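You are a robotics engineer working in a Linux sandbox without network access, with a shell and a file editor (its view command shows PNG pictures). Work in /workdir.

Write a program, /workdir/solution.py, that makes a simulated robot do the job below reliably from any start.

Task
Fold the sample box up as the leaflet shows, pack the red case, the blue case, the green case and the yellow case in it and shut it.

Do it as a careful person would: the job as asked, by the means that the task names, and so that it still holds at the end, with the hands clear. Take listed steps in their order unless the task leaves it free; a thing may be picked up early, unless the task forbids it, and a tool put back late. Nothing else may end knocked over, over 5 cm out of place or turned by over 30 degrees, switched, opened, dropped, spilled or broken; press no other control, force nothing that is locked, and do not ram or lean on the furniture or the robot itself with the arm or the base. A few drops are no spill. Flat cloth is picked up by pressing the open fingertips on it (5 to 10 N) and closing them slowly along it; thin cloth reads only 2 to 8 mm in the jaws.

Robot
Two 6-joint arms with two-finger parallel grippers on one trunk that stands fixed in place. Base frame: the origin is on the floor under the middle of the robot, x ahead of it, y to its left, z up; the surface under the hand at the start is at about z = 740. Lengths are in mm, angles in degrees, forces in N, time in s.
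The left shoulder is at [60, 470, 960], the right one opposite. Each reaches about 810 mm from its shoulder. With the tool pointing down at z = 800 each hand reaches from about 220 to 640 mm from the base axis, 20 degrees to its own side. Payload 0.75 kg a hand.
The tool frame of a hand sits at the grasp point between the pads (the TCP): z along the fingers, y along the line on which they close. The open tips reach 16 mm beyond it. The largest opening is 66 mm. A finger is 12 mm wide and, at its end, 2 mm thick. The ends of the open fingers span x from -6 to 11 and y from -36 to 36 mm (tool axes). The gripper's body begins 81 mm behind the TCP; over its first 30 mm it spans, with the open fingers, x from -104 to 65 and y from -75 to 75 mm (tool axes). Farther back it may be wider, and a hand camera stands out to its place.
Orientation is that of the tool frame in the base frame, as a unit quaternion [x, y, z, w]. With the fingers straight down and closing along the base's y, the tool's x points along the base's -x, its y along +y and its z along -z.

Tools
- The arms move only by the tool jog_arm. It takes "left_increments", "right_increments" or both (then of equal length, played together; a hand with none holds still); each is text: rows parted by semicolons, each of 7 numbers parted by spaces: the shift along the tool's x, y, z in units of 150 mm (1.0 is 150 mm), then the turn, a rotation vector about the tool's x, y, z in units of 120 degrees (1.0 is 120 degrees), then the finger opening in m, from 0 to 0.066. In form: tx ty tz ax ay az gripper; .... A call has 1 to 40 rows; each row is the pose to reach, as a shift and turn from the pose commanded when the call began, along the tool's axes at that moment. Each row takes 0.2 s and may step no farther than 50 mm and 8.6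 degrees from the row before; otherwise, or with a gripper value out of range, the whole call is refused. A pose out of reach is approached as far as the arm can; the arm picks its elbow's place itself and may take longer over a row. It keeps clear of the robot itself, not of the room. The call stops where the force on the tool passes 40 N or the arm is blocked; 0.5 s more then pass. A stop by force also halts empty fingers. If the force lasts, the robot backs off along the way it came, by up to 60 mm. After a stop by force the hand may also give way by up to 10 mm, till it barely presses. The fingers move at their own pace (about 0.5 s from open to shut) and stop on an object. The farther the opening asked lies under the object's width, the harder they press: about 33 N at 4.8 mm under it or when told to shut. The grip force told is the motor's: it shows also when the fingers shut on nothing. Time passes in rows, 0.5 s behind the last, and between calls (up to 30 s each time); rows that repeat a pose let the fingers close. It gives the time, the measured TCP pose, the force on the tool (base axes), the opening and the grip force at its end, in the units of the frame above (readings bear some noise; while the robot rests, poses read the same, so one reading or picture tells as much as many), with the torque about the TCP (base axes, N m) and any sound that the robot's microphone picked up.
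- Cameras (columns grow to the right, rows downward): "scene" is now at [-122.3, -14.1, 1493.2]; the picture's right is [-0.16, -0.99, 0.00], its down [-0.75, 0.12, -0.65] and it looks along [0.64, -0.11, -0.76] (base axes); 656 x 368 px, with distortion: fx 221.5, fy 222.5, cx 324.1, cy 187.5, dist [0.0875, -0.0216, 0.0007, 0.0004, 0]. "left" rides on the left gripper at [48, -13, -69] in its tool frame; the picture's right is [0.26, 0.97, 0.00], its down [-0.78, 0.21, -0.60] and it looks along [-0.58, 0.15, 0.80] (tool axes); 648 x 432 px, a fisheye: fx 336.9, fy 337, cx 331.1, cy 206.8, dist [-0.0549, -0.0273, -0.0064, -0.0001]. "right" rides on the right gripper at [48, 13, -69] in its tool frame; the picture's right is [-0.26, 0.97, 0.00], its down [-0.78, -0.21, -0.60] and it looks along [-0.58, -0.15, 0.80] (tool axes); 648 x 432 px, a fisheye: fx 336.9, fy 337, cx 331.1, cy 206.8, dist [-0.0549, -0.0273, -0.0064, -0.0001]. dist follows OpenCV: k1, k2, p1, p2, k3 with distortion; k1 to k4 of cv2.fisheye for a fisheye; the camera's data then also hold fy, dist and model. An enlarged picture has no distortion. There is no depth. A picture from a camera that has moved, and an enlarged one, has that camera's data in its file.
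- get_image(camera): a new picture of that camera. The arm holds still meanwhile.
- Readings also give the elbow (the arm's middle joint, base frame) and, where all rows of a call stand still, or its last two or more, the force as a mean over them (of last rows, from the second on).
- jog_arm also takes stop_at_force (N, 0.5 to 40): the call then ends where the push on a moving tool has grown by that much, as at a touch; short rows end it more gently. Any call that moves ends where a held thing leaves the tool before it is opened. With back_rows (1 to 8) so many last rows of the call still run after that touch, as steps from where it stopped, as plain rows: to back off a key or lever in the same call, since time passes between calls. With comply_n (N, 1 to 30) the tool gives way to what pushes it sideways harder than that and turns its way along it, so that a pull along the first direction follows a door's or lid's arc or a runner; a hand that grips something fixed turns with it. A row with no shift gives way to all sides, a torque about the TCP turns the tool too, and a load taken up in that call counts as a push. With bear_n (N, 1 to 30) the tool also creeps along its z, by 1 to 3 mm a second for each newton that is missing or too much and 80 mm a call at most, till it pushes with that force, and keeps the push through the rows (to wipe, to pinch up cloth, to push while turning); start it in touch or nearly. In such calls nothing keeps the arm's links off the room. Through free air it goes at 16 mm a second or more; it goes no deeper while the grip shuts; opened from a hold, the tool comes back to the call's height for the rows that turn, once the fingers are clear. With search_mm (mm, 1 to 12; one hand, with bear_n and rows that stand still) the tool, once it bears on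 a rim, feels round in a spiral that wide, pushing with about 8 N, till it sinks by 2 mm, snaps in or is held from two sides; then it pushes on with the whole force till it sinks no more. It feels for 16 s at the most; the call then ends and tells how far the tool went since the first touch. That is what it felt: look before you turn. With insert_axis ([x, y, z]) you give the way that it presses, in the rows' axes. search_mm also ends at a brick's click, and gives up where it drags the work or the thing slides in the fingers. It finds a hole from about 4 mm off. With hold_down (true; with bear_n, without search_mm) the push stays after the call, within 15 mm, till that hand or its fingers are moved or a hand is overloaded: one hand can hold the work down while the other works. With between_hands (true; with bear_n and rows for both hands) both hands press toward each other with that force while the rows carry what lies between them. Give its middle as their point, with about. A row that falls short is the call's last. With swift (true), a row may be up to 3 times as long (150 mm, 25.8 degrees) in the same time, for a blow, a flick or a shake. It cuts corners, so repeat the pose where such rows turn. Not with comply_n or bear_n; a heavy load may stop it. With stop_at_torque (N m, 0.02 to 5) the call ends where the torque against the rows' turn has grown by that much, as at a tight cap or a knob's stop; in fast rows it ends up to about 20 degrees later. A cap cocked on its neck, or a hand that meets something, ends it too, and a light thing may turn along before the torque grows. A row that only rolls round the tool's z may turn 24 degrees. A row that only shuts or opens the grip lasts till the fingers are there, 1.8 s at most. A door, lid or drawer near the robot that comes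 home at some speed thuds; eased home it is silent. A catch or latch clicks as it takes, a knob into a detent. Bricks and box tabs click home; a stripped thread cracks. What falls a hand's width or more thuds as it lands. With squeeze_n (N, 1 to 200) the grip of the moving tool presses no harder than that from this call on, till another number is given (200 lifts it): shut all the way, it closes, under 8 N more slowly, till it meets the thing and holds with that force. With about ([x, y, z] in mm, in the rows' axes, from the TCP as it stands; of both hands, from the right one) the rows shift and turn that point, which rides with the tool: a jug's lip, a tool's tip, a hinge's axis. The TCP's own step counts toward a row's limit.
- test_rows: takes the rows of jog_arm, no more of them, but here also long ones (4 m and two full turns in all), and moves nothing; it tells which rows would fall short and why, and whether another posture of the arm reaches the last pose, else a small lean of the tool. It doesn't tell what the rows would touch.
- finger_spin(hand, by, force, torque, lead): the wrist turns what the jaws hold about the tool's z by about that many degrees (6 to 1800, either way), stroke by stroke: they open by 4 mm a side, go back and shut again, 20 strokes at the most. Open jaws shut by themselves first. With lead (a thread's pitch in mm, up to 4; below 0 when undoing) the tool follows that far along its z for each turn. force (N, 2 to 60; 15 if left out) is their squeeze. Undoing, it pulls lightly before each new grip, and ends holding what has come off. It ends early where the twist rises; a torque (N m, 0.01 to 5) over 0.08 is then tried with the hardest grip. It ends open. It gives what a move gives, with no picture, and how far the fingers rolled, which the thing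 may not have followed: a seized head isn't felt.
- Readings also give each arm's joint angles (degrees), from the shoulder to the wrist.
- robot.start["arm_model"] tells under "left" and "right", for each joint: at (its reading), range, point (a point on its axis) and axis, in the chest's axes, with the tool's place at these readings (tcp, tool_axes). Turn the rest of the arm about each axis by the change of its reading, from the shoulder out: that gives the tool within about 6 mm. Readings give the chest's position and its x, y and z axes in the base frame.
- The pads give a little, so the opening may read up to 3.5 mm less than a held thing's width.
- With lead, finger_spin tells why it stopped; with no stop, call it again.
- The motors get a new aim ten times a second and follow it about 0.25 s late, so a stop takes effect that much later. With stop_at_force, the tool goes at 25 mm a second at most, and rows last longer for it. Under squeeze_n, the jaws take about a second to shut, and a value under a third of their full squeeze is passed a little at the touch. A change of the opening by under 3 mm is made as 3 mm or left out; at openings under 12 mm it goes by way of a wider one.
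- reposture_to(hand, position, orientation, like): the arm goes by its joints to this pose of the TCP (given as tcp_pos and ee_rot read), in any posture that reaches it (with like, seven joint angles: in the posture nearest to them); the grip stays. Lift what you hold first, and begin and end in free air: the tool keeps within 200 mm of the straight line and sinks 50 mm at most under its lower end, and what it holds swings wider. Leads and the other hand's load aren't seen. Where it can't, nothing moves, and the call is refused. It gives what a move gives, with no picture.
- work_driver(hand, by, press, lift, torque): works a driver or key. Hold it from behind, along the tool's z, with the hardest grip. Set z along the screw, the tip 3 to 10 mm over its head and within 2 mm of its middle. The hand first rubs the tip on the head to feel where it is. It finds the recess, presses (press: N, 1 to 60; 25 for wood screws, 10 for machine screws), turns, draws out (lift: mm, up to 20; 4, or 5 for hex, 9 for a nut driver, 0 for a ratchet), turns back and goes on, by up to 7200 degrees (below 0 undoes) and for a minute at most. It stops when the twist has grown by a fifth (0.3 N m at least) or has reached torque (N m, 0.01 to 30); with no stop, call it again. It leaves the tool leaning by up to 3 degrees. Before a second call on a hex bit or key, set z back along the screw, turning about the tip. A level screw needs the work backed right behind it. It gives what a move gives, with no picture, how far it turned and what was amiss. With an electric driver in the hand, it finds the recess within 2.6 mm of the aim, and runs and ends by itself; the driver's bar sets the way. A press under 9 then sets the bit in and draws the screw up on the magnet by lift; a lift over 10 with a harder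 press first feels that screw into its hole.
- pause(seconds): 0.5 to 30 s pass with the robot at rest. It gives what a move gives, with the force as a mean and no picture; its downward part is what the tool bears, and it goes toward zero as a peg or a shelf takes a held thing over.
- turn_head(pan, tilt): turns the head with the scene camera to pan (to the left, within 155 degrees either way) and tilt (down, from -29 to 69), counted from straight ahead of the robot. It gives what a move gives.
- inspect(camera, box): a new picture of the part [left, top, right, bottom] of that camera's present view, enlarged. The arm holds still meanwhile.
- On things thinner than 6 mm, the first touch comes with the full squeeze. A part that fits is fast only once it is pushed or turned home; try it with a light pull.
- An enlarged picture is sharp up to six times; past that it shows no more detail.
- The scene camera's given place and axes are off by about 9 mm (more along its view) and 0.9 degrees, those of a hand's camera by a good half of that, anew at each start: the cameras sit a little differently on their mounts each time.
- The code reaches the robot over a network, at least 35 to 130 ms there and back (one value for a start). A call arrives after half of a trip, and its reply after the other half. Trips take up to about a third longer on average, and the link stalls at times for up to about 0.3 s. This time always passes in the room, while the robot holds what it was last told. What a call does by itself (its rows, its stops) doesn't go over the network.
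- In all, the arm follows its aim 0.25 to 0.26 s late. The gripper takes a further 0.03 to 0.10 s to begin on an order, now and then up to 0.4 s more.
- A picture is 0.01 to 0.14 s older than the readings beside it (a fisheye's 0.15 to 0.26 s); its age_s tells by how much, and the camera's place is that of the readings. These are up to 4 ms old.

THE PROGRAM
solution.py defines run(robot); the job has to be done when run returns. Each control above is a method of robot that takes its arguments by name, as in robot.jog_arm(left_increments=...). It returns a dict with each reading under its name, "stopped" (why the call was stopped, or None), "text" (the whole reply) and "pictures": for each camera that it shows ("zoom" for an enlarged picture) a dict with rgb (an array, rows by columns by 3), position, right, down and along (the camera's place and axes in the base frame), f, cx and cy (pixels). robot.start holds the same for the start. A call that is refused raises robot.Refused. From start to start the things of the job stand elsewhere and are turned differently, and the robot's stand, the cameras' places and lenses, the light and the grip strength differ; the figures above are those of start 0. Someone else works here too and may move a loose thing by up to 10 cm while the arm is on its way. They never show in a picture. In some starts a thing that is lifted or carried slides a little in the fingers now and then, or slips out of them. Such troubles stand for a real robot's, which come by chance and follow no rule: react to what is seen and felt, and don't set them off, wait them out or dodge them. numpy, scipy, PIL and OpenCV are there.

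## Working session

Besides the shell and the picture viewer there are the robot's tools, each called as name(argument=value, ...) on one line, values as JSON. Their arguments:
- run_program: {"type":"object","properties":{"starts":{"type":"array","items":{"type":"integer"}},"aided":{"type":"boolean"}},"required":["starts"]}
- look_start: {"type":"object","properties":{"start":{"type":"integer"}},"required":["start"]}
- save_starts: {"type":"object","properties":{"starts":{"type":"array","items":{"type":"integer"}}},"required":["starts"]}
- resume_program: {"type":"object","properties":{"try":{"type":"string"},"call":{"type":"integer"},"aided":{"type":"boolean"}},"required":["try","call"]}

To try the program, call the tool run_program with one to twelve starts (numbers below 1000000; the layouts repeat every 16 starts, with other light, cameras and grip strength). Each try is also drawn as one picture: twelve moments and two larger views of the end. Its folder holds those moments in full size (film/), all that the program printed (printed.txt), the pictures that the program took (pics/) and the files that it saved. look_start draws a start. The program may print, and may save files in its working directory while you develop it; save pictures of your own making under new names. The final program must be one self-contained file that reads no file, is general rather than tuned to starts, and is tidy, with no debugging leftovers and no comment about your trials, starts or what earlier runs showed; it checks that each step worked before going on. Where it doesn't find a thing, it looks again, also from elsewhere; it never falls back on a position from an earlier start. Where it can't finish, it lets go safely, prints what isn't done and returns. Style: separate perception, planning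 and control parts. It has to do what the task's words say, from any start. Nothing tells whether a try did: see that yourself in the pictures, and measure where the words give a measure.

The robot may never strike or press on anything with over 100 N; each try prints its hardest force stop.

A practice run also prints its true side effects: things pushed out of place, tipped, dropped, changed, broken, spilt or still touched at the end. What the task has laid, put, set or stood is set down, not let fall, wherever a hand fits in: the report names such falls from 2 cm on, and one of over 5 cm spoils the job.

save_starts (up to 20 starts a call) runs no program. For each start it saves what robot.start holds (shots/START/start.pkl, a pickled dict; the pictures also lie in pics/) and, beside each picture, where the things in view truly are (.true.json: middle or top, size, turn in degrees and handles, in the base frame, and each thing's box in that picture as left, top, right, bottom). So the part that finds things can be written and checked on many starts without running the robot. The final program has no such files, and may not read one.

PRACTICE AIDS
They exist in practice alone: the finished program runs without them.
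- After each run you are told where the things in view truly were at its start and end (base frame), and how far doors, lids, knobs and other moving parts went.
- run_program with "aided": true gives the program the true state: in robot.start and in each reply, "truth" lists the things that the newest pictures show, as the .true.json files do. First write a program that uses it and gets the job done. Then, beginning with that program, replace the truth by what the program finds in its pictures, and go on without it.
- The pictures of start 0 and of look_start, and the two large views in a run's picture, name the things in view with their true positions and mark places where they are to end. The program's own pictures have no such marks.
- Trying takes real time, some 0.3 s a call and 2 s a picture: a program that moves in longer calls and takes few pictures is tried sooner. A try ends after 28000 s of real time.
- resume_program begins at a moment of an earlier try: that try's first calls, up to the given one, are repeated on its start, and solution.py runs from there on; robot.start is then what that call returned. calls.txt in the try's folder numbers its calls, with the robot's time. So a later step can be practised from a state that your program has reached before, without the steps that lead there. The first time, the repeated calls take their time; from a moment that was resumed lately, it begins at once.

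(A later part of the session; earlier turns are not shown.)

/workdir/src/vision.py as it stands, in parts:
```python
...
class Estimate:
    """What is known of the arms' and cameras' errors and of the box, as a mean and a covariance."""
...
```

```bash
cd /workdir; cat src/skills.py
```

```text
from plan import *

# ======================================================================================
# Skills
# ======================================================================================


class Cell:
    """The robot, and what its cameras tell."""

    def __init__(self, robot):
        self.robot = robot
        self.estimate = Estimate(robot.start)
        self.motion = Motion(robot, self.estimate)
        self.hands = self.motion.hands
        self.gains = {}
        self.room = Room(None, {})

    def solids(self):
        return [s for h in self.hands.values() for s in arm_solids(h.name, h.tool, h.width)]

    def picture(self, camera):
        return self.robot.get_image(camera=camera)["pictures"][camera]

    def zoom(self, points, margin=6):
        """An enlarged scene picture that holds these points of the base frame."""
        pixels = project(self.overview, apply(inverse(self.estimate.camera("scene", self.overview)), points))
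        size = self.overview["rgb"].shape[1::-1]
        low, high = np.clip(pixels.min(0) - margin, 0, size), np.clip(pixels.max(0) + margin, 0, size)
        return self.robot.inspect(camera="scene", box=[int(v) for v in (*low, *high)])["pictures"]["zoom"]

    def corners(self, names=PANELS):
        poses = panel_poses(self.estimate.angles)
        return np.vstack([apply(self.estimate.box @ poses[n], np.c_[PANELS[n][3], np.zeros(len(PANELS[n][3]))])
                          for n in names])

    def find_box(self):
        est = self.estimate
        self.robot.turn_head(pan=0, tilt=55)
        self.overview = self.picture("scene")
        place, match = find_blank(self.overview, est.camera("scene", self.overview), self.solids())
        est.reset(est.BOX, place, (30, 30, 5))
        zoom = self.zoom(self.corners(), 10)
        fits = []
        middle = vec(0, (FLAP_END_V + INNER_END_V) / 2, 0)
        state = est.x.copy(), est.cov.copy()
        for guess in (place, vec(*apply(on_table(*place), 2 * middle)[:2], wrap(place[2] + 180))):
            est.x, est.cov = state[0].copy(), state[1].copy()
            est.reset(est.BOX, guess, (30, 30, 5))
            fits.append((est.see_box("scene", zoom, self.solids(), (20, 14, 10, 6, 4, 3, 3)), est.x, est.cov))
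        print("blank", place, match, [int(f[0][0]) for f in fits])
        _, est.x, est.cov = max(fits, key=lambda f: f[0][0])
        self.gains["scene"] = colour_gains(zoom, est.camera("scene", zoom), est.box)
        self.first_yaw = est.x[est.BOX][2]

    def look_at_table(self):
        """Find the cases, and the first time also whatever else stands on the table."""
        picture = self.zoom(block((190, 800), (-560, 560), (TABLE_Z,)))
        camera = self.estimate.camera("scene", picture)
        clear = clear_view(picture, camera, self.solids(), 2)
        found = {colour: find_case(picture, camera, self.gains["scene"], colour, clear) for colour in CASE_SPOTS}
        self.room.cases = {colour: case for colour, case in found.items() if case is not None}
        if self.room.distances is None:
            known = [self.corners([name]) for name in PANELS]
            known += [apply(case, block((-24, 24), (-24, 24), (0, 20))) for case in self.room.cases.values()]
            self.room.distances = find_obstacles(picture, camera, clear, known)

    def see_case(self, colour, hand):
        picture = self.picture(hand)
        camera = self.estimate.camera(hand, picture)
        return find_case(picture, camera, self.gains[hand], colour, clear_view(picture, camera, self.solids(), 2),
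                         self.room.cases[colour][:2, 3])


class Hands(Cell):
    """Moves of the hands that every step is made of."""

    def note(self, *a):
        pass

    def room_at(self, hand, tool, opening, gap=12, cases=()):
        """By how many mm a hand at this pose is farther from the box, the cases and the room than it has to be."""
        points = hand_points(hand, tool, opening)
        return min(box_clearance(apply(inverse(self.estimate.box), points), self.estimate.angles) - gap,
                   self.room.clearance(np.eye(4)[None], Shadow(points - TABLE_Z * UP, lambda p: p[:, :2]))[0] - 4,
                   *(case_clearance(points, case) - 5 for case in cases))

    def travel(self, hand, tool, grip=None, height=110, **options):
        other = next(h for h in self.hands.values() if h.name != hand)
        others = arm_points(other.name, other.tool, other.width)
        opening = max(self.hands[hand].width, grip or 0)

        def room_at(T):
            return min(self.room_at(hand, T, opening), arms_apart(others, arm_points(hand, T, opening)) - 28)
        poses = find_route(hand, self.hands[hand].goal, tool, height, room_at)
        self.motion.move(hand, Way(poses[0], pace=25), *[Way(T, grip, pace=46) for T in poses[1:-1]],
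                         Way(poses[-1], grip, pace=25), free=True, **options)

    def park(self, *hands):
        for hand in hands or sorted(SIDE, key=lambda h: -self.hands[h].tip[2]):
            if gap_between(self.hands[hand].goal, park_pose(hand))[0] > 1:
                self.travel(hand, park_pose(hand))

    def retreat(self):
        """Let go and get both hands clear, wherever they were stopped."""
        for hand in self.hands.values():
            self.motion.reposture(hand.name, raised(hand.read, 8))
        for hand in self.hands.values():
            if hand.tip[2] < TABLE_Z + 110:
                opening = min(hand.width + 12, WIDE_OPEN)
                self.motion.move(hand.name, Way(hand.goal, opening, rest=3), Way(hand.goal @ pose((0, 0, -45)), pace=8))
        self.park()

    def calibrate(self, hand):
        """Look at the flat blank from several sides, to learn where the hand and its camera truly are."""
        est, s = self.estimate, SIDE[hand]
        views = [((0, 20 + 40 * s, 45), 20, 0), ((0, 30 * s, 110), 10, 60), ((0, 60 + 60 * s, 120), 15, -60),
                 ((-20, 60 + 130 * s, 90), -10, 0), ((20, 60 * s, 100), 30, 0)]
        for k, (at, lean, roll) in enumerate(views):
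            p = apply(est.box, at)
            p[0] = np.clip(p[0], 300, 440)
            poses = [tip_at(p, leaning(bearing(hand, p), lean + more, roll)) for more in (0, 10, 20, 30)]
            T = next((T for T in poses if joint_margin(hand, T) > 3 and self.room_at(hand, T, WIDE_OPEN) > 0), None)
            if T is None:
                print("skip view", k)
                continue
            self.travel(hand, T, WIDE_OPEN, height=90)
            picture = self.picture(hand)
            if hand not in self.gains:
                m = est.see_fingers(hand, picture, self.hands[hand].width)
                print("fingers", len(m), np.median(np.abs(m)))
                self.gains[hand] = colour_gains(picture, est.camera(hand, picture), est.box)
                continue
            r = est.see_box(hand, picture, self.solids(), (40, 30, 20, 12, 8, 5, 3, 3) if k < 3 else (16, 10, 6, 3, 3))
            print(hand, k, int(r[0]), r[1], est.x[est.PLAY], est.x[est.BOX])
        self.park(hand)

    def survey(self):
        for hand in SIDE:
            self.motion.reposture(hand, park_pose(hand))
        self.find_box()
        self.look_at_table()
        for hand in SIDE:
            self.calibrate(hand)
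        self.room.distances = None
        self.look_at_table()

    def approach(self, stroke):
        way = stroke.first.seen_from(self.estimate.box)
        self.travel(stroke.hand, way.tool, way.grip)

    def aim(self, stroke):
        """Look once more where the box is, and set the hand exactly at the stroke's start."""
        self.observe(hand=stroke.hand)
        self.motion.move(stroke.hand, stroke.first.seen_from(self.estimate.box), free=True)
        self.motion.settle(stroke.hand)

    def do(self, stroke, *runs, part=slice(None), **options):
        for run in runs:
            self.motion.move(stroke.hand, *[way.seen_from(self.estimate.box) for way in stroke.runs[run][part]], **options)
            self.note(stroke, run)


class Handling(Hands):
    """Moving the cases and the box."""

    def packed(self):
        """The poses in the box frame of the cases that lie well within it."""
        poses = {colour: inverse(self.estimate.box) @ case for colour, case in self.room.cases.items()}
        half = CASE_WIDTH / 2
        corners = block((-half, half), (-half, half), (0,))
        return {colour: pose(CARD * UP) @ T for colour, T in poses.items()
                if not distance_to_block(apply(T, corners)[:, :2], vec(-74, -57), vec(74, 62)).any()}

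    def carry(self, colour, targets):
        """Take a case to the first of the targets that a hand can take it to. False if there is none."""
        case = self.room.cases[colour]
        others = [T for name, T in self.room.cases.items() if name != colour]
        move = find_case_move(case, targets, lambda hand, T, opening: self.room_at(hand, T, opening, 4, others))
        if move is None:
            return False
        name, pick, put = move
        hand, back = self.hands[name], pose((0, 0, -60))
        self.travel(name, pick @ back, 62)
        seen = self.see_case(colour, name)
        if seen is not None and np.linalg.norm(seen[:2, 3] - case[:2, 3]) < 20:
            turned = wrap(heading(seen[:, 0]) - heading(case[:, 0]), 90)
            pick = on_table(*seen[:2, 3], heading(case[:, 0]) + turned) @ inverse(case) @ pick
            self.motion.move(name, Way(pick @ pose((0, 0, -28))), free=True)
            self.motion.settle(name)
            self.motion.move(name, Way(pick, pace=8))
            self.motion.move(name, Way(pick, 0, rest=6), squeeze_n=200)
            print("   grip", colour, name, hand.width, hand.tip - apply(pick, TIP))
            if abs(hand.width - CASE_WIDTH + 1) < 4:
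                self.travel(name, raised(put, 62), height=70, carrying=True)
                self.motion.move(name, Way(raised(put, 24), pace=12), free=True, carrying=True)
                self.motion.settle(name, carrying=True)
                self.motion.move(name, Way(put, force=(0, 0, -3), pace=5, rest=1), carrying=True)
                print("   put", hand.width, hand.tip - apply(put, TIP), hand.felt)
            self.motion.move(name, Way(hand.goal, min(hand.width + 12, WIDE_OPEN), rest=4), Way(raised(hand.goal, 25), pace=8))
        self.park()
        self.observe()
        return True

    def set_aside(self, colour, taken=np.zeros((0, 2))):
        """Put a case down within easy reach, out of the way of the box and of the taken points."""
        taken = np.vstack([taken, self.corners()[:, :2]])
        if not self.carry(colour, spare_places(colour, self.estimate.box, taken, self.room)):
            raise Failed(f"no hand reaches the {colour} case")

    def slide_box(self, target):
        """Press on the card and slide it."""
        est = self.estimate
        ends = np.array([est.box, target])
        choices = (task.choice(ends, self.room, 2) for task in slide_tasks(est.angles, self.packed().values()))
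        strokes = [stroke for stroke in next(filter(None, choices), ()) if stroke]
        if not strokes:
            raise Failed("no hand can slide the box")
        for stroke in strokes:
            self.approach(stroke)
            self.aim(stroke)
            self.do(stroke, "press")
        start, presses = est.box, {stroke.hand: stroke.runs["press"][0] for stroke in strokes}
        held = {name: apply(inverse(start), self.hands[name].tip) for name in presses}
        leads = {name: np.zeros(3) for name in presses}
        for _ in range(4):
            short = {name: (apply(target, held[name]) - self.hands[name].tip) * (1, 1, 0) for name in presses}
            if max(np.linalg.norm(v) for v in short.values()) < 3:
                break
            for name, v in short.items():
                leads[name] += v if leads[name].any() else 4 * unit(v)
            self.motion.run({name: [Way(pose(leads[name]) @ target @ way.tool, force=way.force, pace=12)]
                             for name, way in presses.items()})
        tips = [self.hands[name].tip for name in presses]
        marks = list(held.values())
        yaw = heading(tips[1] - tips[0]) - heading(marks[1] - marks[0]) if len(tips) > 1 else heading(start[:, 0])
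        est.x[est.BOX] = (*(tips[0] - rz(yaw) @ marks[0])[:2], wrap(yaw))
        print("   slid to", est.x[est.BOX], "for", target[:2, 3], heading(target[:, 0]), len(tips), "hands")
        self.motion.run({name: [Way(est.box @ way.tool, force=(0, 0, -4)), Way(raised(est.box @ way.tool, 15), pace=5)]
                         for name, way in presses.items()})
        self.park()
        self.observe()

    def arrange(self, task, *later):
        """The worker and the holder for a task. If need be, cases are put out of the way, and the box is
        moved to where the hands reach it, for the later tasks too."""
        for _ in range(12):
            box, angles, room = self.estimate.box, self.estimate.angles, self.room.without(self.packed())
            chosen = task.choice(box[None], room, 4)
            if chosen:
                taken = room.placed(box[None], chosen[0].shadow.low)[0]
                blockers = room.near(taken, 12)
            else:
                target = find_place(task, later, box, angles, room, self.first_yaw)
                way = np.vstack([slide_between(box, [target], f) for f in np.linspace(0.2, 1, 9)])
                rims = room.placed(way, blank_shadow(angles).low)
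                taken = np.vstack(rims)
                blockers = room.near(taken, 8) + room.near(rims[-1], 20)
            if blockers:
                self.set_aside(blockers[0], taken)
            elif chosen:
                return chosen
            else:
                self.slide_box(target)
        raise Failed("the box would not go to where the hands reach it")


class Job(Handling):
    """The steps of the leaflet. Each is tried until the pictures show it done."""

    def until(self, what, done, step, tries, hinges=()):
        for _ in range(tries):
            if done():
                return
            try:
                step()
                self.park()
            except Stopped as stop:
                print("   STOP", stop)
                self.retreat()
            self.observe(*hinges)
        if not done():
            raise Failed(what)

    def angle(self, hinge):
        return self.estimate.angles[hinge]

    def crack(self, hinge, *later):
        """Start a flap that lies flat."""
        stroke, _ = self.arrange(crack_task(hinge), *later)
        self.approach(stroke)
        self.aim(stroke)
        self.do(stroke, "press", squeeze_n=200)
        self.hands[stroke.hand].feel_table()
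        self.do(stroke, "tilt", squeeze_n=7.5)
        self.do(stroke, "leave")

    def hold(self, holder):
        self.approach(holder)
        self.aim(holder)
        if "pinch" in holder.runs:
            self.do(holder, "reach")
            self.do(holder, "pinch", squeeze_n=15)
        self.do(holder, "press")
        if apply(holder.runs["press"][-1].tool, TIP)[2] < 10 and "pinch" not in holder.runs:
            self.hands[holder.hand].feel_table()

    def release(self, worker, holder):
        self.do(worker, "leave")
        self.park(worker.hand)
        self.do(holder, "leave")

    def fold(self, task, *later):
        """Fold a part beyond its place and keep it there a while, so that the crease sets."""
        worker, holder = self.arrange(task, *later)
        self.hold(holder)
        self.approach(worker)
        self.aim(worker)
        self.do(worker, *(run for run in ("fold", "press") if run in worker.runs))
        self.motion.pause(6)
        self.release(worker, holder)

    def fold_flap(self, hinge, *later):
        def step():
            if self.angle(hinge) < 11:
                self.crack(hinge, sweep_task(hinge, self.estimate.angles), *later)
            else:
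                self.fold(sweep_task(hinge, self.estimate.angles), *later)
        self.until(f"the {hinge} is not up", lambda: self.angle(hinge) > FLAPS[hinge].enough, step, 10, [hinge])

    def fold_ear(self, ear, *later):
        self.until(f"the {ear} is not in", lambda: self.angle(ear) > (70 if "front" in ear else 86),
                   lambda: self.fold(ear_task(ear, self.estimate.angles), *later), 4, [ear])

    def stand_front(self):
        sprung = [round(self.angle(hinge)) for hinge in ("front", "top", "inner")]
        worker, holder = self.arrange(roll_task(*sprung) if sprung[0] > 20 else roll_task())
        self.hold(holder)
        self.approach(worker)
        self.aim(worker)
        self.do(worker, "stand", squeeze_n=200)
        return worker, holder

    def crease_top(self):
        worker, holder = self.stand_front()
        self.do(worker, "crease")
        self.motion.pause(3)
        self.do(worker, "back")
        self.park(worker.hand)
        self.do(holder, "leave")

    def roll_front(self):
        worker, holder = self.stand_front()
        self.motion.clicks = 0
        self.do(worker, "roll", "swing", "pinch", "click")
        self.release(worker, holder)

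    def pinch_front(self):
        stroke, _ = self.arrange(Task(pinch_strokes()))
        self.approach(stroke)
        self.aim(stroke)
        self.do(stroke, "reach", "pinch", "click", "leave", squeeze_n=200)

    def press_ridge(self):
        stroke, _ = self.arrange(Task(ridge_strokes()))
        self.approach(stroke)
        self.aim(stroke)
        self.do(stroke, "press", "leave")
        self.seated = self.motion.clicks > 0

    def fold_front(self):
        def rolled():
            return self.angle("front") > 80 and self.angle("top") + self.angle("inner") > 165

        def step():
            if rolled():
                if self.pressed:
                    self.pinch_front()
                self.press_ridge()
                self.pressed = True
            elif self.angle("front") + self.angle("top") + self.angle("inner") < 8:
                self.crack("top", roll_task())
            elif self.angle("top") + self.angle("inner") < 48:
                self.crease_top()
            else:
                self.roll_front()
        self.seated = self.pressed = False
        self.until("the front wall is not locked", lambda: rolled() and self.seated, step, 10, ["front", "top", "inner"])

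    def pack(self, colour, *later):
        def step():
            if colour not in self.room.cases:
                raise Failed(f"the {colour} case is not to be seen")
            side = "left" if (inverse(self.estimate.box) @ self.room.cases[colour])[1, 3] > 0 else "right"
            self.arrange(Task(put_strokes(colour, side)), *later)
            if not self.carry(colour, [self.estimate.box @ packed_pose(colour)]):
                self.set_aside(colour)
        self.until(f"the {colour} case is not packed", lambda: colour in self.packed(), step, 7)

    def raise_back(self):
        """Lift the lid by its flap so that a finger gets under it, and stand the back wall up with it."""
        angles = self.estimate.angles
        clear = keeps_off([{**angles, "back": back} for back in (60, 96)], self.packed().values())
        holders = list(hold_strokes([(0, -30), (0, -10)]))
        scoop = Task(back_strokes(max(angles["back"], 4)), holders, clear)
        if angles["back"] < 3.5:
            worker, holder = self.arrange(Task(lift_strokes(angles["flap"], 40), holders, clear), scoop, lid_task())
            self.hold(holder)
            self.approach(worker)
            self.aim(worker)
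            self.do(worker, "pinch", "lift", squeeze_n=200)
        else:
            worker, holder = self.arrange(scoop, lid_task())
            self.hold(holder)
            self.approach(worker)
            self.aim(worker)
            self.do(worker, "fold")
            self.motion.pause(5)
        self.release(worker, holder)

    def lower_lid(self, hand):
        """Bring the lid to where the edge of its flap is just above the front wall."""
        for _ in range(5):
            self.observe("back", "lid")
            short = 71 - (self.angle("back") + self.angle("lid") - 90)
            print("   lid short", short)
            if abs(short) < 1.3:
                return
            self.motion.move(hand.name, Way(raised(hand.goal, -np.clip(1.3 * short, -6, 6)), force=hand.force, pace=2))

    def close_lid(self):
        worker, holder = self.arrange(lid_task())
        lid, pusher = self.hands[worker.hand], self.hands[holder.hand]
        self.hold(holder)
        self.approach(worker)
        self.aim(worker)
        self.do(worker, "fold")
        self.do(holder, "off")
        self.do(worker, "low")
        self.lower_lid(lid)
        self.do(holder, "brace")
        height = lid.tip[2]
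        for k in range(8):
            self.motion.move(lid.name, Way(raised(lid.goal, -4), force=(0, 0, -3), pace=2))
            self.note(worker, "tuck")
            if height - lid.tip[2] > 12:
                break
            if k >= 3:
                self.motion.move(pusher.name, Way(raised(pusher.goal, 5), force=pusher.force, pace=2))
        self.do(holder, "leave")
        self.do(worker, "press")
        self.motion.pause(3)
        self.do(worker, "leave")

    def shut_lid(self):
        def shut():
            return self.angle("back") > 82 and self.angle("back") + self.angle("lid") > 176
        self.until("the lid is not shut", shut, lambda: self.raise_back() if self.angle("back") < 25 else self.close_lid(),
                   7, ["back", "lid", "flap"])

    def steps(self):
        sides = [crack_task("side-"), crack_task("side+")]
        front = [crack_task("top"), roll_task()]
        lid = [crack_task("wing-"), crack_task("wing+"), crack_task("flap"), lid_task()]
        return ([("side+", lambda: self.fold_flap("side+", sides[0], *front)),
                 ("side-", lambda: self.fold_flap("side-", *front))]
                + [(ear, lambda ear=ear: self.fold_ear(ear, *front)) for ear in ("back ear+", "back ear-", "front ear+", "front ear-")]
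                + [("front", self.fold_front)]
                + [(colour, lambda colour=colour: self.pack(colour, *lid)) for colour in CASE_SPOTS]
                + [(hinge, lambda k=k, hinge=hinge: self.fold_flap(hinge, *lid[k + 1:])) for k, hinge in enumerate(("wing-", "wing+", "flap"))]
                + [("lid", self.shut_lid)])
```

```bash
cd /workdir; ls runs | tail -15; ls runs/086_start0 | head -40; ls runs/086_start0/pics | wc -l; ls runs/086_start0/pics | tail -5; cat dev/log.sh; ls dev; python3 - <<'E'
import pickle,sys
sys.path.insert(0,'src')
from skills import *
D,m,g=pickle.load(open('runs/086_start0/data.pkl','rb'))
print(len(D),g)
for k,d in enumerate(D):
    print(k,d['n'],d['cam'],d['hinges'],d['hand'],round(d['pic']['f']), ' '.join('%s:%d'%(k,round(v)) for k,v in d['angles'].items() if k in d['hinges']))
print(D[0]['pic'])
E
```

```text
076_start5
077_start0
078_start0
079_start0
080_start2
081_start2
082_start2
083_start2
084_start2
085_start2
086_start0
086_start3
086_start5
086_start6
087_start5
calls.txt
cp_back_ear+.pkl
cp_back_ear-.pkl
cp_blue.pkl
cp_end.pkl
cp_flap.pkl
cp_front.pkl
cp_front_ear+.pkl
cp_front_ear-.pkl
cp_green.pkl
cp_lid.pkl
cp_red.pkl
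cp_side+.pkl
cp_side-.pkl
cp_survey.pkl
cp_wing+.pkl
cp_wing-.pkl
cp_yellow.pkl
data.pkl
film
film.png
out.txt
pics
printed.txt
solution.py
666
997_zoom.png
998_zoom.json
998_zoom.png
999_zoom.json
999_zoom.png
d=$(ls -d /workdir/runs/*/ | tail -${1:-1}); for r in $d; do echo $r; cat ${r}out.txt | cut -c1-200 | grep -v "leave\|^ *~\|CHECK"; cp ${r}sheet.png /workdir/s.png 2>/dev/null; done
__pycache__
a1.pkl
a1.py
a2.py
a3.py
a4.py
a5.py
base.py
brief.py
e1.py
e2.py
e3.py
e4.py
flat.py
harness.py
kin.py
log.sh
p1.py
r1.py
r2.py
r3.py
r4.py
r5.py
r6.py
s1.py
t1.py
v1.py
v2.py
valid_004_start10_left.png
valid_004_start10_right.png
valid_004_start26_left.png
valid_004_start26_right.png
166 {'scene': array([1.004511  , 1.00654084, 0.98894816]), 'left': array([1.0113338 , 1.01472625, 0.97393995]), 'right': array([0.98199252, 1.00969351, 1.00831397])}
0 31 scene () left 647 
1 32 left () left 337 
2 45 scene ('side+',) None 647 side+:0
3 48 scene () left 642 
4 49 left () left 337 
5 60 scene ('side+',) None 642 side+:0
6 63 scene () left 642 
7 64 left () left 337 
8 77 scene ('side+',) None 637 side+:20
9 80 scene () right 637 
10 81 right () right 337 
11 85 scene () left 637 
12 86 left () left 337 
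13 99 scene ('side+',) None 642 side+:81
14 116 scene () None 637 
15 119 scene () right 637 
16 120 right () right 337 
17 133 scene ('side-',) None 637 side-:0
18 136 scene () right 637 
19 137 right () right 337 
20 143 scene () left 637 
21 144 left () left 337 
22 156 scene () None 896 
23 159 scene () right 795 
24 160 right () right 337 
25 170 scene ('side-',) None 795 side-:20
26 173 scene () left 795 
27 174 left () left 337 
28 179 scene () right 795 
29 180 right () right 337 
30 196 scene ('side-',) None 795 side-:81
31 199 scene () right 795 
32 200 right () right 337 
33 208 scene () left 795 
34 209 left () left 337 
35 224 scene ('back ear+',) None 795 back ear+:90
36 227 scene () right 795 
37 228 right () right 337 
38 236 scene () left 795 
39 237 left () left 337 
40 248 scene ('back ear-',) None 795 back ear-:90
41 251 scene () right 795 
42 252 right () right 337 
43 260 scene () left 795 
44 261 left () left 337 
45 273 scene () None 860 
46 276 scene () right 803 
47 277 right () right 337 
48 285 scene () left 803 
49 286 left () left 337 
50 296 scene () None 860 
51 299 scene () left 818 
52 300 left () left 337 
53 306 scene () right 818 
54 307 right () right 337 
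55 321 scene ('front ear+',) None 818 front ear+:81
56 324 scene () left 844 
57 325 left () left 337 
58 330 scene () right 844 
59 331 right () right 337 
60 345 scene ('front ear-',) None 844 front ear-:83
61 348 scene () right 844 
62 349 right () right 337 
63 358 scene ('front', 'top', 'inner') None 844 top:6 inner:6 front:0
64 374 scene () None 835 
65 377 scene () left 835 
66 378 left () left 337 
67 384 scene () right 835 
68 385 right () right 337 
69 400 scene ('front', 'top', 'inner') None 811 top:50 inner:17 front:48
70 403 scene () left 811 
71 404 left () left 337 
72 411 scene () right 811 
73 412 right () right 337 
74 432 scene ('front', 'top', 'inner') None 803 top:80 inner:99 front:89
75 435 scene () right 836 
76 436 right () right 337 
77 445 scene ('front', 'top', 'inner') None 836 top:89 inner:90 front:89
78 464 scene () None 836 
79 466 scene () None 836 
80 484 scene () None 836 
81 486 scene () None 836 
82 506 scene () None 836 
83 508 scene () None 836 
84 526 scene () None 836 
85 528 scene () None 836 
86 531 scene () right 836 
87 532 right () right 337 
88 538 scene () left 836 
89 539 left () left 337 
90 552 scene () None 936 
91 555 scene () left 906 
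92 556 left () left 337 
93 566 scene ('wing-',) None 906 wing-:23
94 569 scene () right 926 
95 570 right () right 337 
96 577 scene () left 926 
97 578 left () left 337 
98 592 scene () None 957 
99 595 scene () right 957 
100 596 right () right 337 
101 604 scene () left 946 
102 605 left () left 337 
103 621 scene ('wing-',) None 946 wing-:89
104 624 scene () right 1028 
105 625 right () right 337 
106 632 scene () left 1028 
107 633 left () left 337 
108 645 scene ('wing-',) None 1028 wing-:93
109 648 scene () right 1015 
110 649 right () right 337 
111 657 scene () left 1015 
112 658 left () left 337 
113 674 scene ('wing-',) None 1015 wing-:93
114 677 scene () right 1015 
115 678 right () right 337 
116 686 scene () left 1015 
117 687 left () left 337 
118 703 scene ('wing-',) None 1015 wing-:93
119 706 scene () right 1015 
120 707 right () right 337 
121 712 scene () left 1015 
122 713 left () left 337 
123 726 scene ('wing-',) None 1015 wing-:93
124 730 scene () right 1015 
125 731 right () right 337 
126 735 scene () left 1015 
127 736 left () left 337 
128 749 scene ('wing-',) None 1015 wing-:93
129 752 scene () left 1003 
130 753 left () left 337 
131 766 scene ('wing+',) None 1003 wing+:5
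132 769 scene () left 1003 
133 770 left () left 337 
134 783 scene ('wing+',) None 1003 wing+:30
135 786 scene () right 992 
136 787 right () right 337 
137 792 scene () left 992 
138 793 left () left 337 
139 809 scene ('wing+',) None 992 wing+:100
140 812 scene () left 968 
141 813 left () left 337 
142 822 scene ('flap',) None 968 flap:25
143 826 scene () right 968 
144 827 right () right 337 
145 832 scene () left 968 
146 833 left () left 337 
147 846 scene ('flap',) None 968 flap:66
148 849 scene () right 968 
149 850 right () right 337 
150 855 scene () left 968 
151 856 left () left 337 
152 868 scene ('back', 'lid', 'flap') None 980 back:6 lid:-1 flap:64
153 871 scene () right 991 
154 872 right () right 337 
155 879 scene () left 991 
156 880 left () left 337 
157 892 scene ('back', 'lid', 'flap') None 925 back:40 lid:0 flap:62
158 895 scene () right 980 
159 896 right () right 337 
160 902 scene () left 980 
161 903 left () left 337 
162 915 scene ('back', 'lid') None 958 back:91 lid:66
163 920 scene ('back', 'lid') None 947 back:90 lid:68
164 925 scene ('back', 'lid') None 958 back:90 lid:70
165 940 scene ('back', 'lid', 'flap') None 968 back:87 lid:95 flap:84
{'position': array([-1.2760e+02, -1.0000e-01,  1.4851e+03]), 'right': array([-8.e-04, -1.e+00,  0.e+00]), 'down': array([-8.195e-01,  7.000e-04, -5.731e-01]), 'along': array([ 5.731e-01, -5.000e-04, -8.195e-01]), 'f': 646.8, 'cx': 383.4, 'cy': 91.4, 'age_s': 0.031}
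```

```bash
cd /workdir; cat > dev/data.py <<'E'
import pickle,sys,os,glob
sys.path.insert(0,'/workdir/src')
from skills import *
np.set_printoptions(precision=1, suppress=True, linewidth=170)
def load(run):
    D,m,g=pickle.load(open(f'/workdir/runs/{run}/data.pkl','rb'))
    return D,m,g
def pic(run,d):
    import json
    c='zoom' if d['cam']=='scene' else d['cam']
    for n in (d['n'],):
        fs=[f for f in glob.glob(f'/workdir/runs/{run}/pics/*_{c}.json')]
    return fs
E
ls runs/086_start0/pics | head -60 | tr '\n' ' '; cat runs/086_start0/pics/031_zoom.json; head -50 runs/086_start0/calls.txt | cut -c1-100
```

```text
000_left.json 000_left.png 000_right.json 000_right.png 000_scene.json 000_scene.png 004_scene.json 004_scene.png 005_zoom.json 005_zoom.png 006_zoom.json 006_zoom.png 008_left.json 008_left.png 011_left.json 011_left.png 014_left.json 014_left.png 016_left.json 016_left.png 019_left.json 019_left.png 023_right.json 023_right.png 025_right.json 025_right.png 028_right.json 028_right.png 030_right.json 030_right.png 033_right.json 033_right.png 035_zoom.json 035_zoom.png 038_zoom.json 038_zoom.png 039_left.json 039_left.png 052_zoom.json 052_zoom.png 053_zoom.json 053_zoom.png 054_zoom.json 054_zoom.png 055_zoom.json 055_zoom.png 056_zoom.json 056_zoom.png 058_zoom.json 058_zoom.png 059_left.json 059_left.png 070_zoom.json 070_zoom.png 071_zoom.json 071_zoom.png 072_zoom.json 072_zoom.png 073_zoom.json 073_zoom.png 1 1.4 s reposture_to
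2 3.3 s reposture_to
3 4.4 s turn_head
4 4.5 s get_image
5 4.7 s inspect
6 4.8 s inspect
7 7.8 s jog_arm
8 7.9 s get_image
9 11.5 s jog_arm
10 11.5 s get_image
11 17.4 s jog_arm
12 17.4 s get_image
13 20.9 s jog_arm
14 20.9 s get_image
15 23.7 s jog_arm
16 23.8 s get_image
17 26.8 s jog_arm
18 30.2 s jog_arm
19 30.2 s get_image
20 33.8 s jog_arm
21 33.9 s get_image
22 39.7 s jog_arm
23 39.8 s get_image
24 43.2 s jog_arm
25 43.3 s get_image
26 46.2 s jog_arm
27 46.2 s get_image
28 49.5 s jog_arm
29 49.5 s inspect
30 53.4 s jog_arm
31 53.4 s inspect
32 53.5 s get_image
33 54.2 s jog_arm
34 55.0 s jog_arm
35 55.8 s jog_arm
36 56.5 s jog_arm
37 57.2 s jog_arm
38 60.4 s jog_arm
39 69.5 s jog_arm
40 71.7 s jog_arm
41 75.3 s jog_arm
42 75.3 s inspect
43 75.3 s inspect
44 75.4 s inspect
45 75.5 s inspect
46 75.5 s inspect
47 79.4 s jog_arm
48 79.5 s inspect
49 79.5 s get_image
50 80.3 s jog_armcat: runs/086_start0/pics/031_zoom.json: No such file or directory
```

```bash
cd /workdir; cat > dev/data.py <<'E'
import pickle,sys,os,glob,json
sys.path.insert(0,'/workdir/src')
from skills import *
np.set_printoptions(precision=1, suppress=True, linewidth=170)
@functools.cache
def load(run):
    D,m,g=pickle.load(open(f'/workdir/runs/{run}/data.pkl','rb'))
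    calls=[int(l.split()[0]) for l in open(f'/workdir/runs/{run}/calls.txt') if l.split()[-1] in('get_image','inspect')]
    files=sorted((f for f in glob.glob(f'/workdir/runs/{run}/pics/*.png') if not os.path.basename(f).startswith('000')),key=lambda f:int(os.path.basename(f).split('_')[0]))
    F=dict(zip(calls[::-1],files[::-1]))
    for d in D: d['file']=F[d['n']]
    return D,m,g
def pic(d):
    return dict(d['pic'],rgb=cv2.imread(d['file'])[...,::-1].copy())
def est_of(run,d):
    e=Estimate.__new__(Estimate); e.x,e.cov,e.mount,e.lift=d['x'].copy(),d['cov'].copy(),load(run)[1],dict.fromkeys(SIDE,0.0); return e
def sheet(ims,path,cols=3,size=(640,420),gamma=1):
    S=[]
    for im in ims:
        s=min(size[0]/im.shape[1],size[1]/im.shape[0]); r=cv2.resize(im,None,fx=s,fy=s,interpolation=cv2.INTER_AREA if s<1 else cv2.INTER_LINEAR)[:size[1],:size[0]]
        o=np.zeros((size[1],size[0],3),'u1'); o[:r.shape[0],:r.shape[1]]=r; S.append(o)
    S+=[S[0]*0]*(-len(S)%cols)
    cv2.imwrite(path,np.vstack([np.hstack(S[i:i+cols]) for i in range(0,len(S),cols)])[...,::-1])
def label(im,t):
    im=im.copy(); cv2.putText(im,t,(5,22),0,.7,(255,255,0),2); return im
E
python3 - <<'E'
import sys; sys.path.insert(0,'/workdir/dev')
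from data import *
D,m,g=load('086_start0')
ks=[8,13,35,55,63,69,77,84,139,147,152,157]
print([pic(D[k])['rgb'].shape for k in ks],[D[k]['file'][-14:] for k in ks])
sheet([label(pic(D[k])['rgb'],str(k)) for k in ks],'/workdir/s.png',size=(640,400))
E
```

```text
[(373, 656, 3), (373, 656, 3), (373, 656, 3), (373, 656, 3), (373, 656, 3), (373, 656, 3), (373, 656, 3), (373, 656, 3), (373, 656, 3), (373, 656, 3), (373, 656, 3), (373, 656, 3)] ['s/092_zoom.png', 's/118_zoom.png', 's/257_zoom.png', 's/360_zoom.png', 's/400_zoom.png', 's/444_zoom.png', 's/491_zoom.png', 's/574_zoom.png', 's/866_zoom.png', 's/904_zoom.png', 's/926_zoom.png', 's/950_zoom.png']
```

View /workdir/s.png

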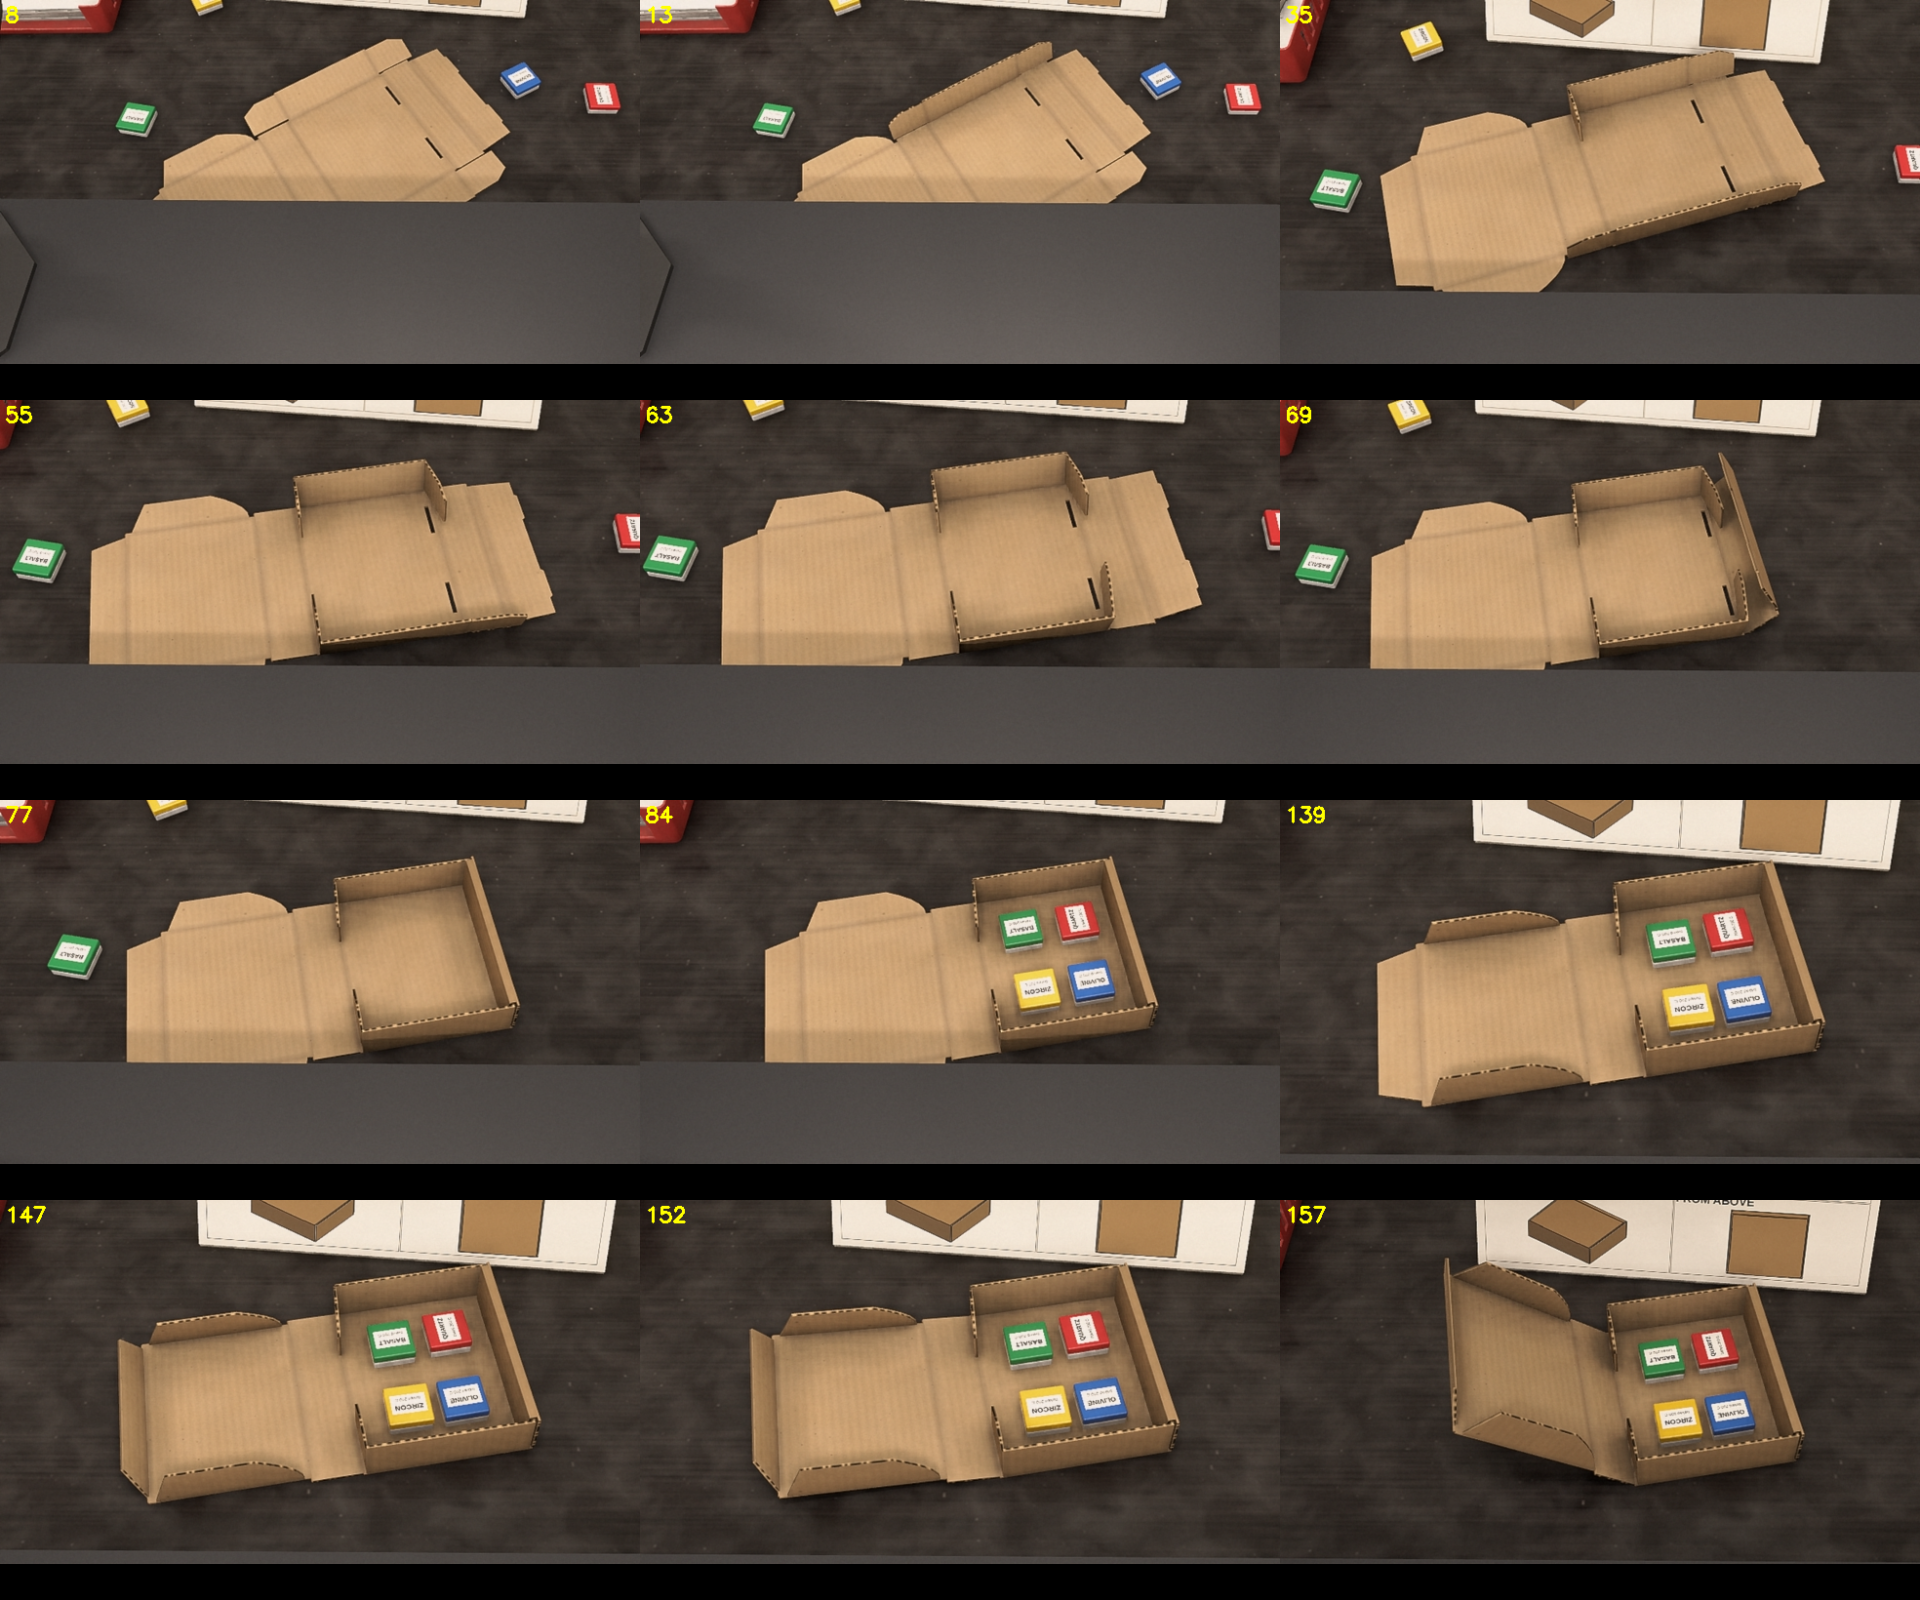

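```bash
cd /workdir; python3 - <<'E'
import sys; sys.path.insert(0,'/workdir/dev')
from data import *
ims=[]
for run in ('086_start3','086_start5','086_start6'):
    D,m,g=load(run); print(run,len(D))
    ks=[k for k,d in enumerate(D) if 'front' in d['hinges']][:3]+[k for k,d in enumerate(D) if 'back' in d['hinges']][-3:]
    for k in ks:
        d=D[k]; ims.append(label(pic(d)['rgb'],run[-1]+' '+str(k)+' '+' '.join('%d'%round(d['angles'][h]) for h in d['hinges'])))
sheet(ims[:15],'/workdir/s.png',size=(640,373))
E
ls runs | grep -n "07[2-6]"
```

```text
086_start3 150
086_start5 93
086_start6 151
78:072_start10
79:073_start10
80:074_start10
81:075_start10
82:076_start0
83:076_start1
84:076_start2
85:076_start5
```

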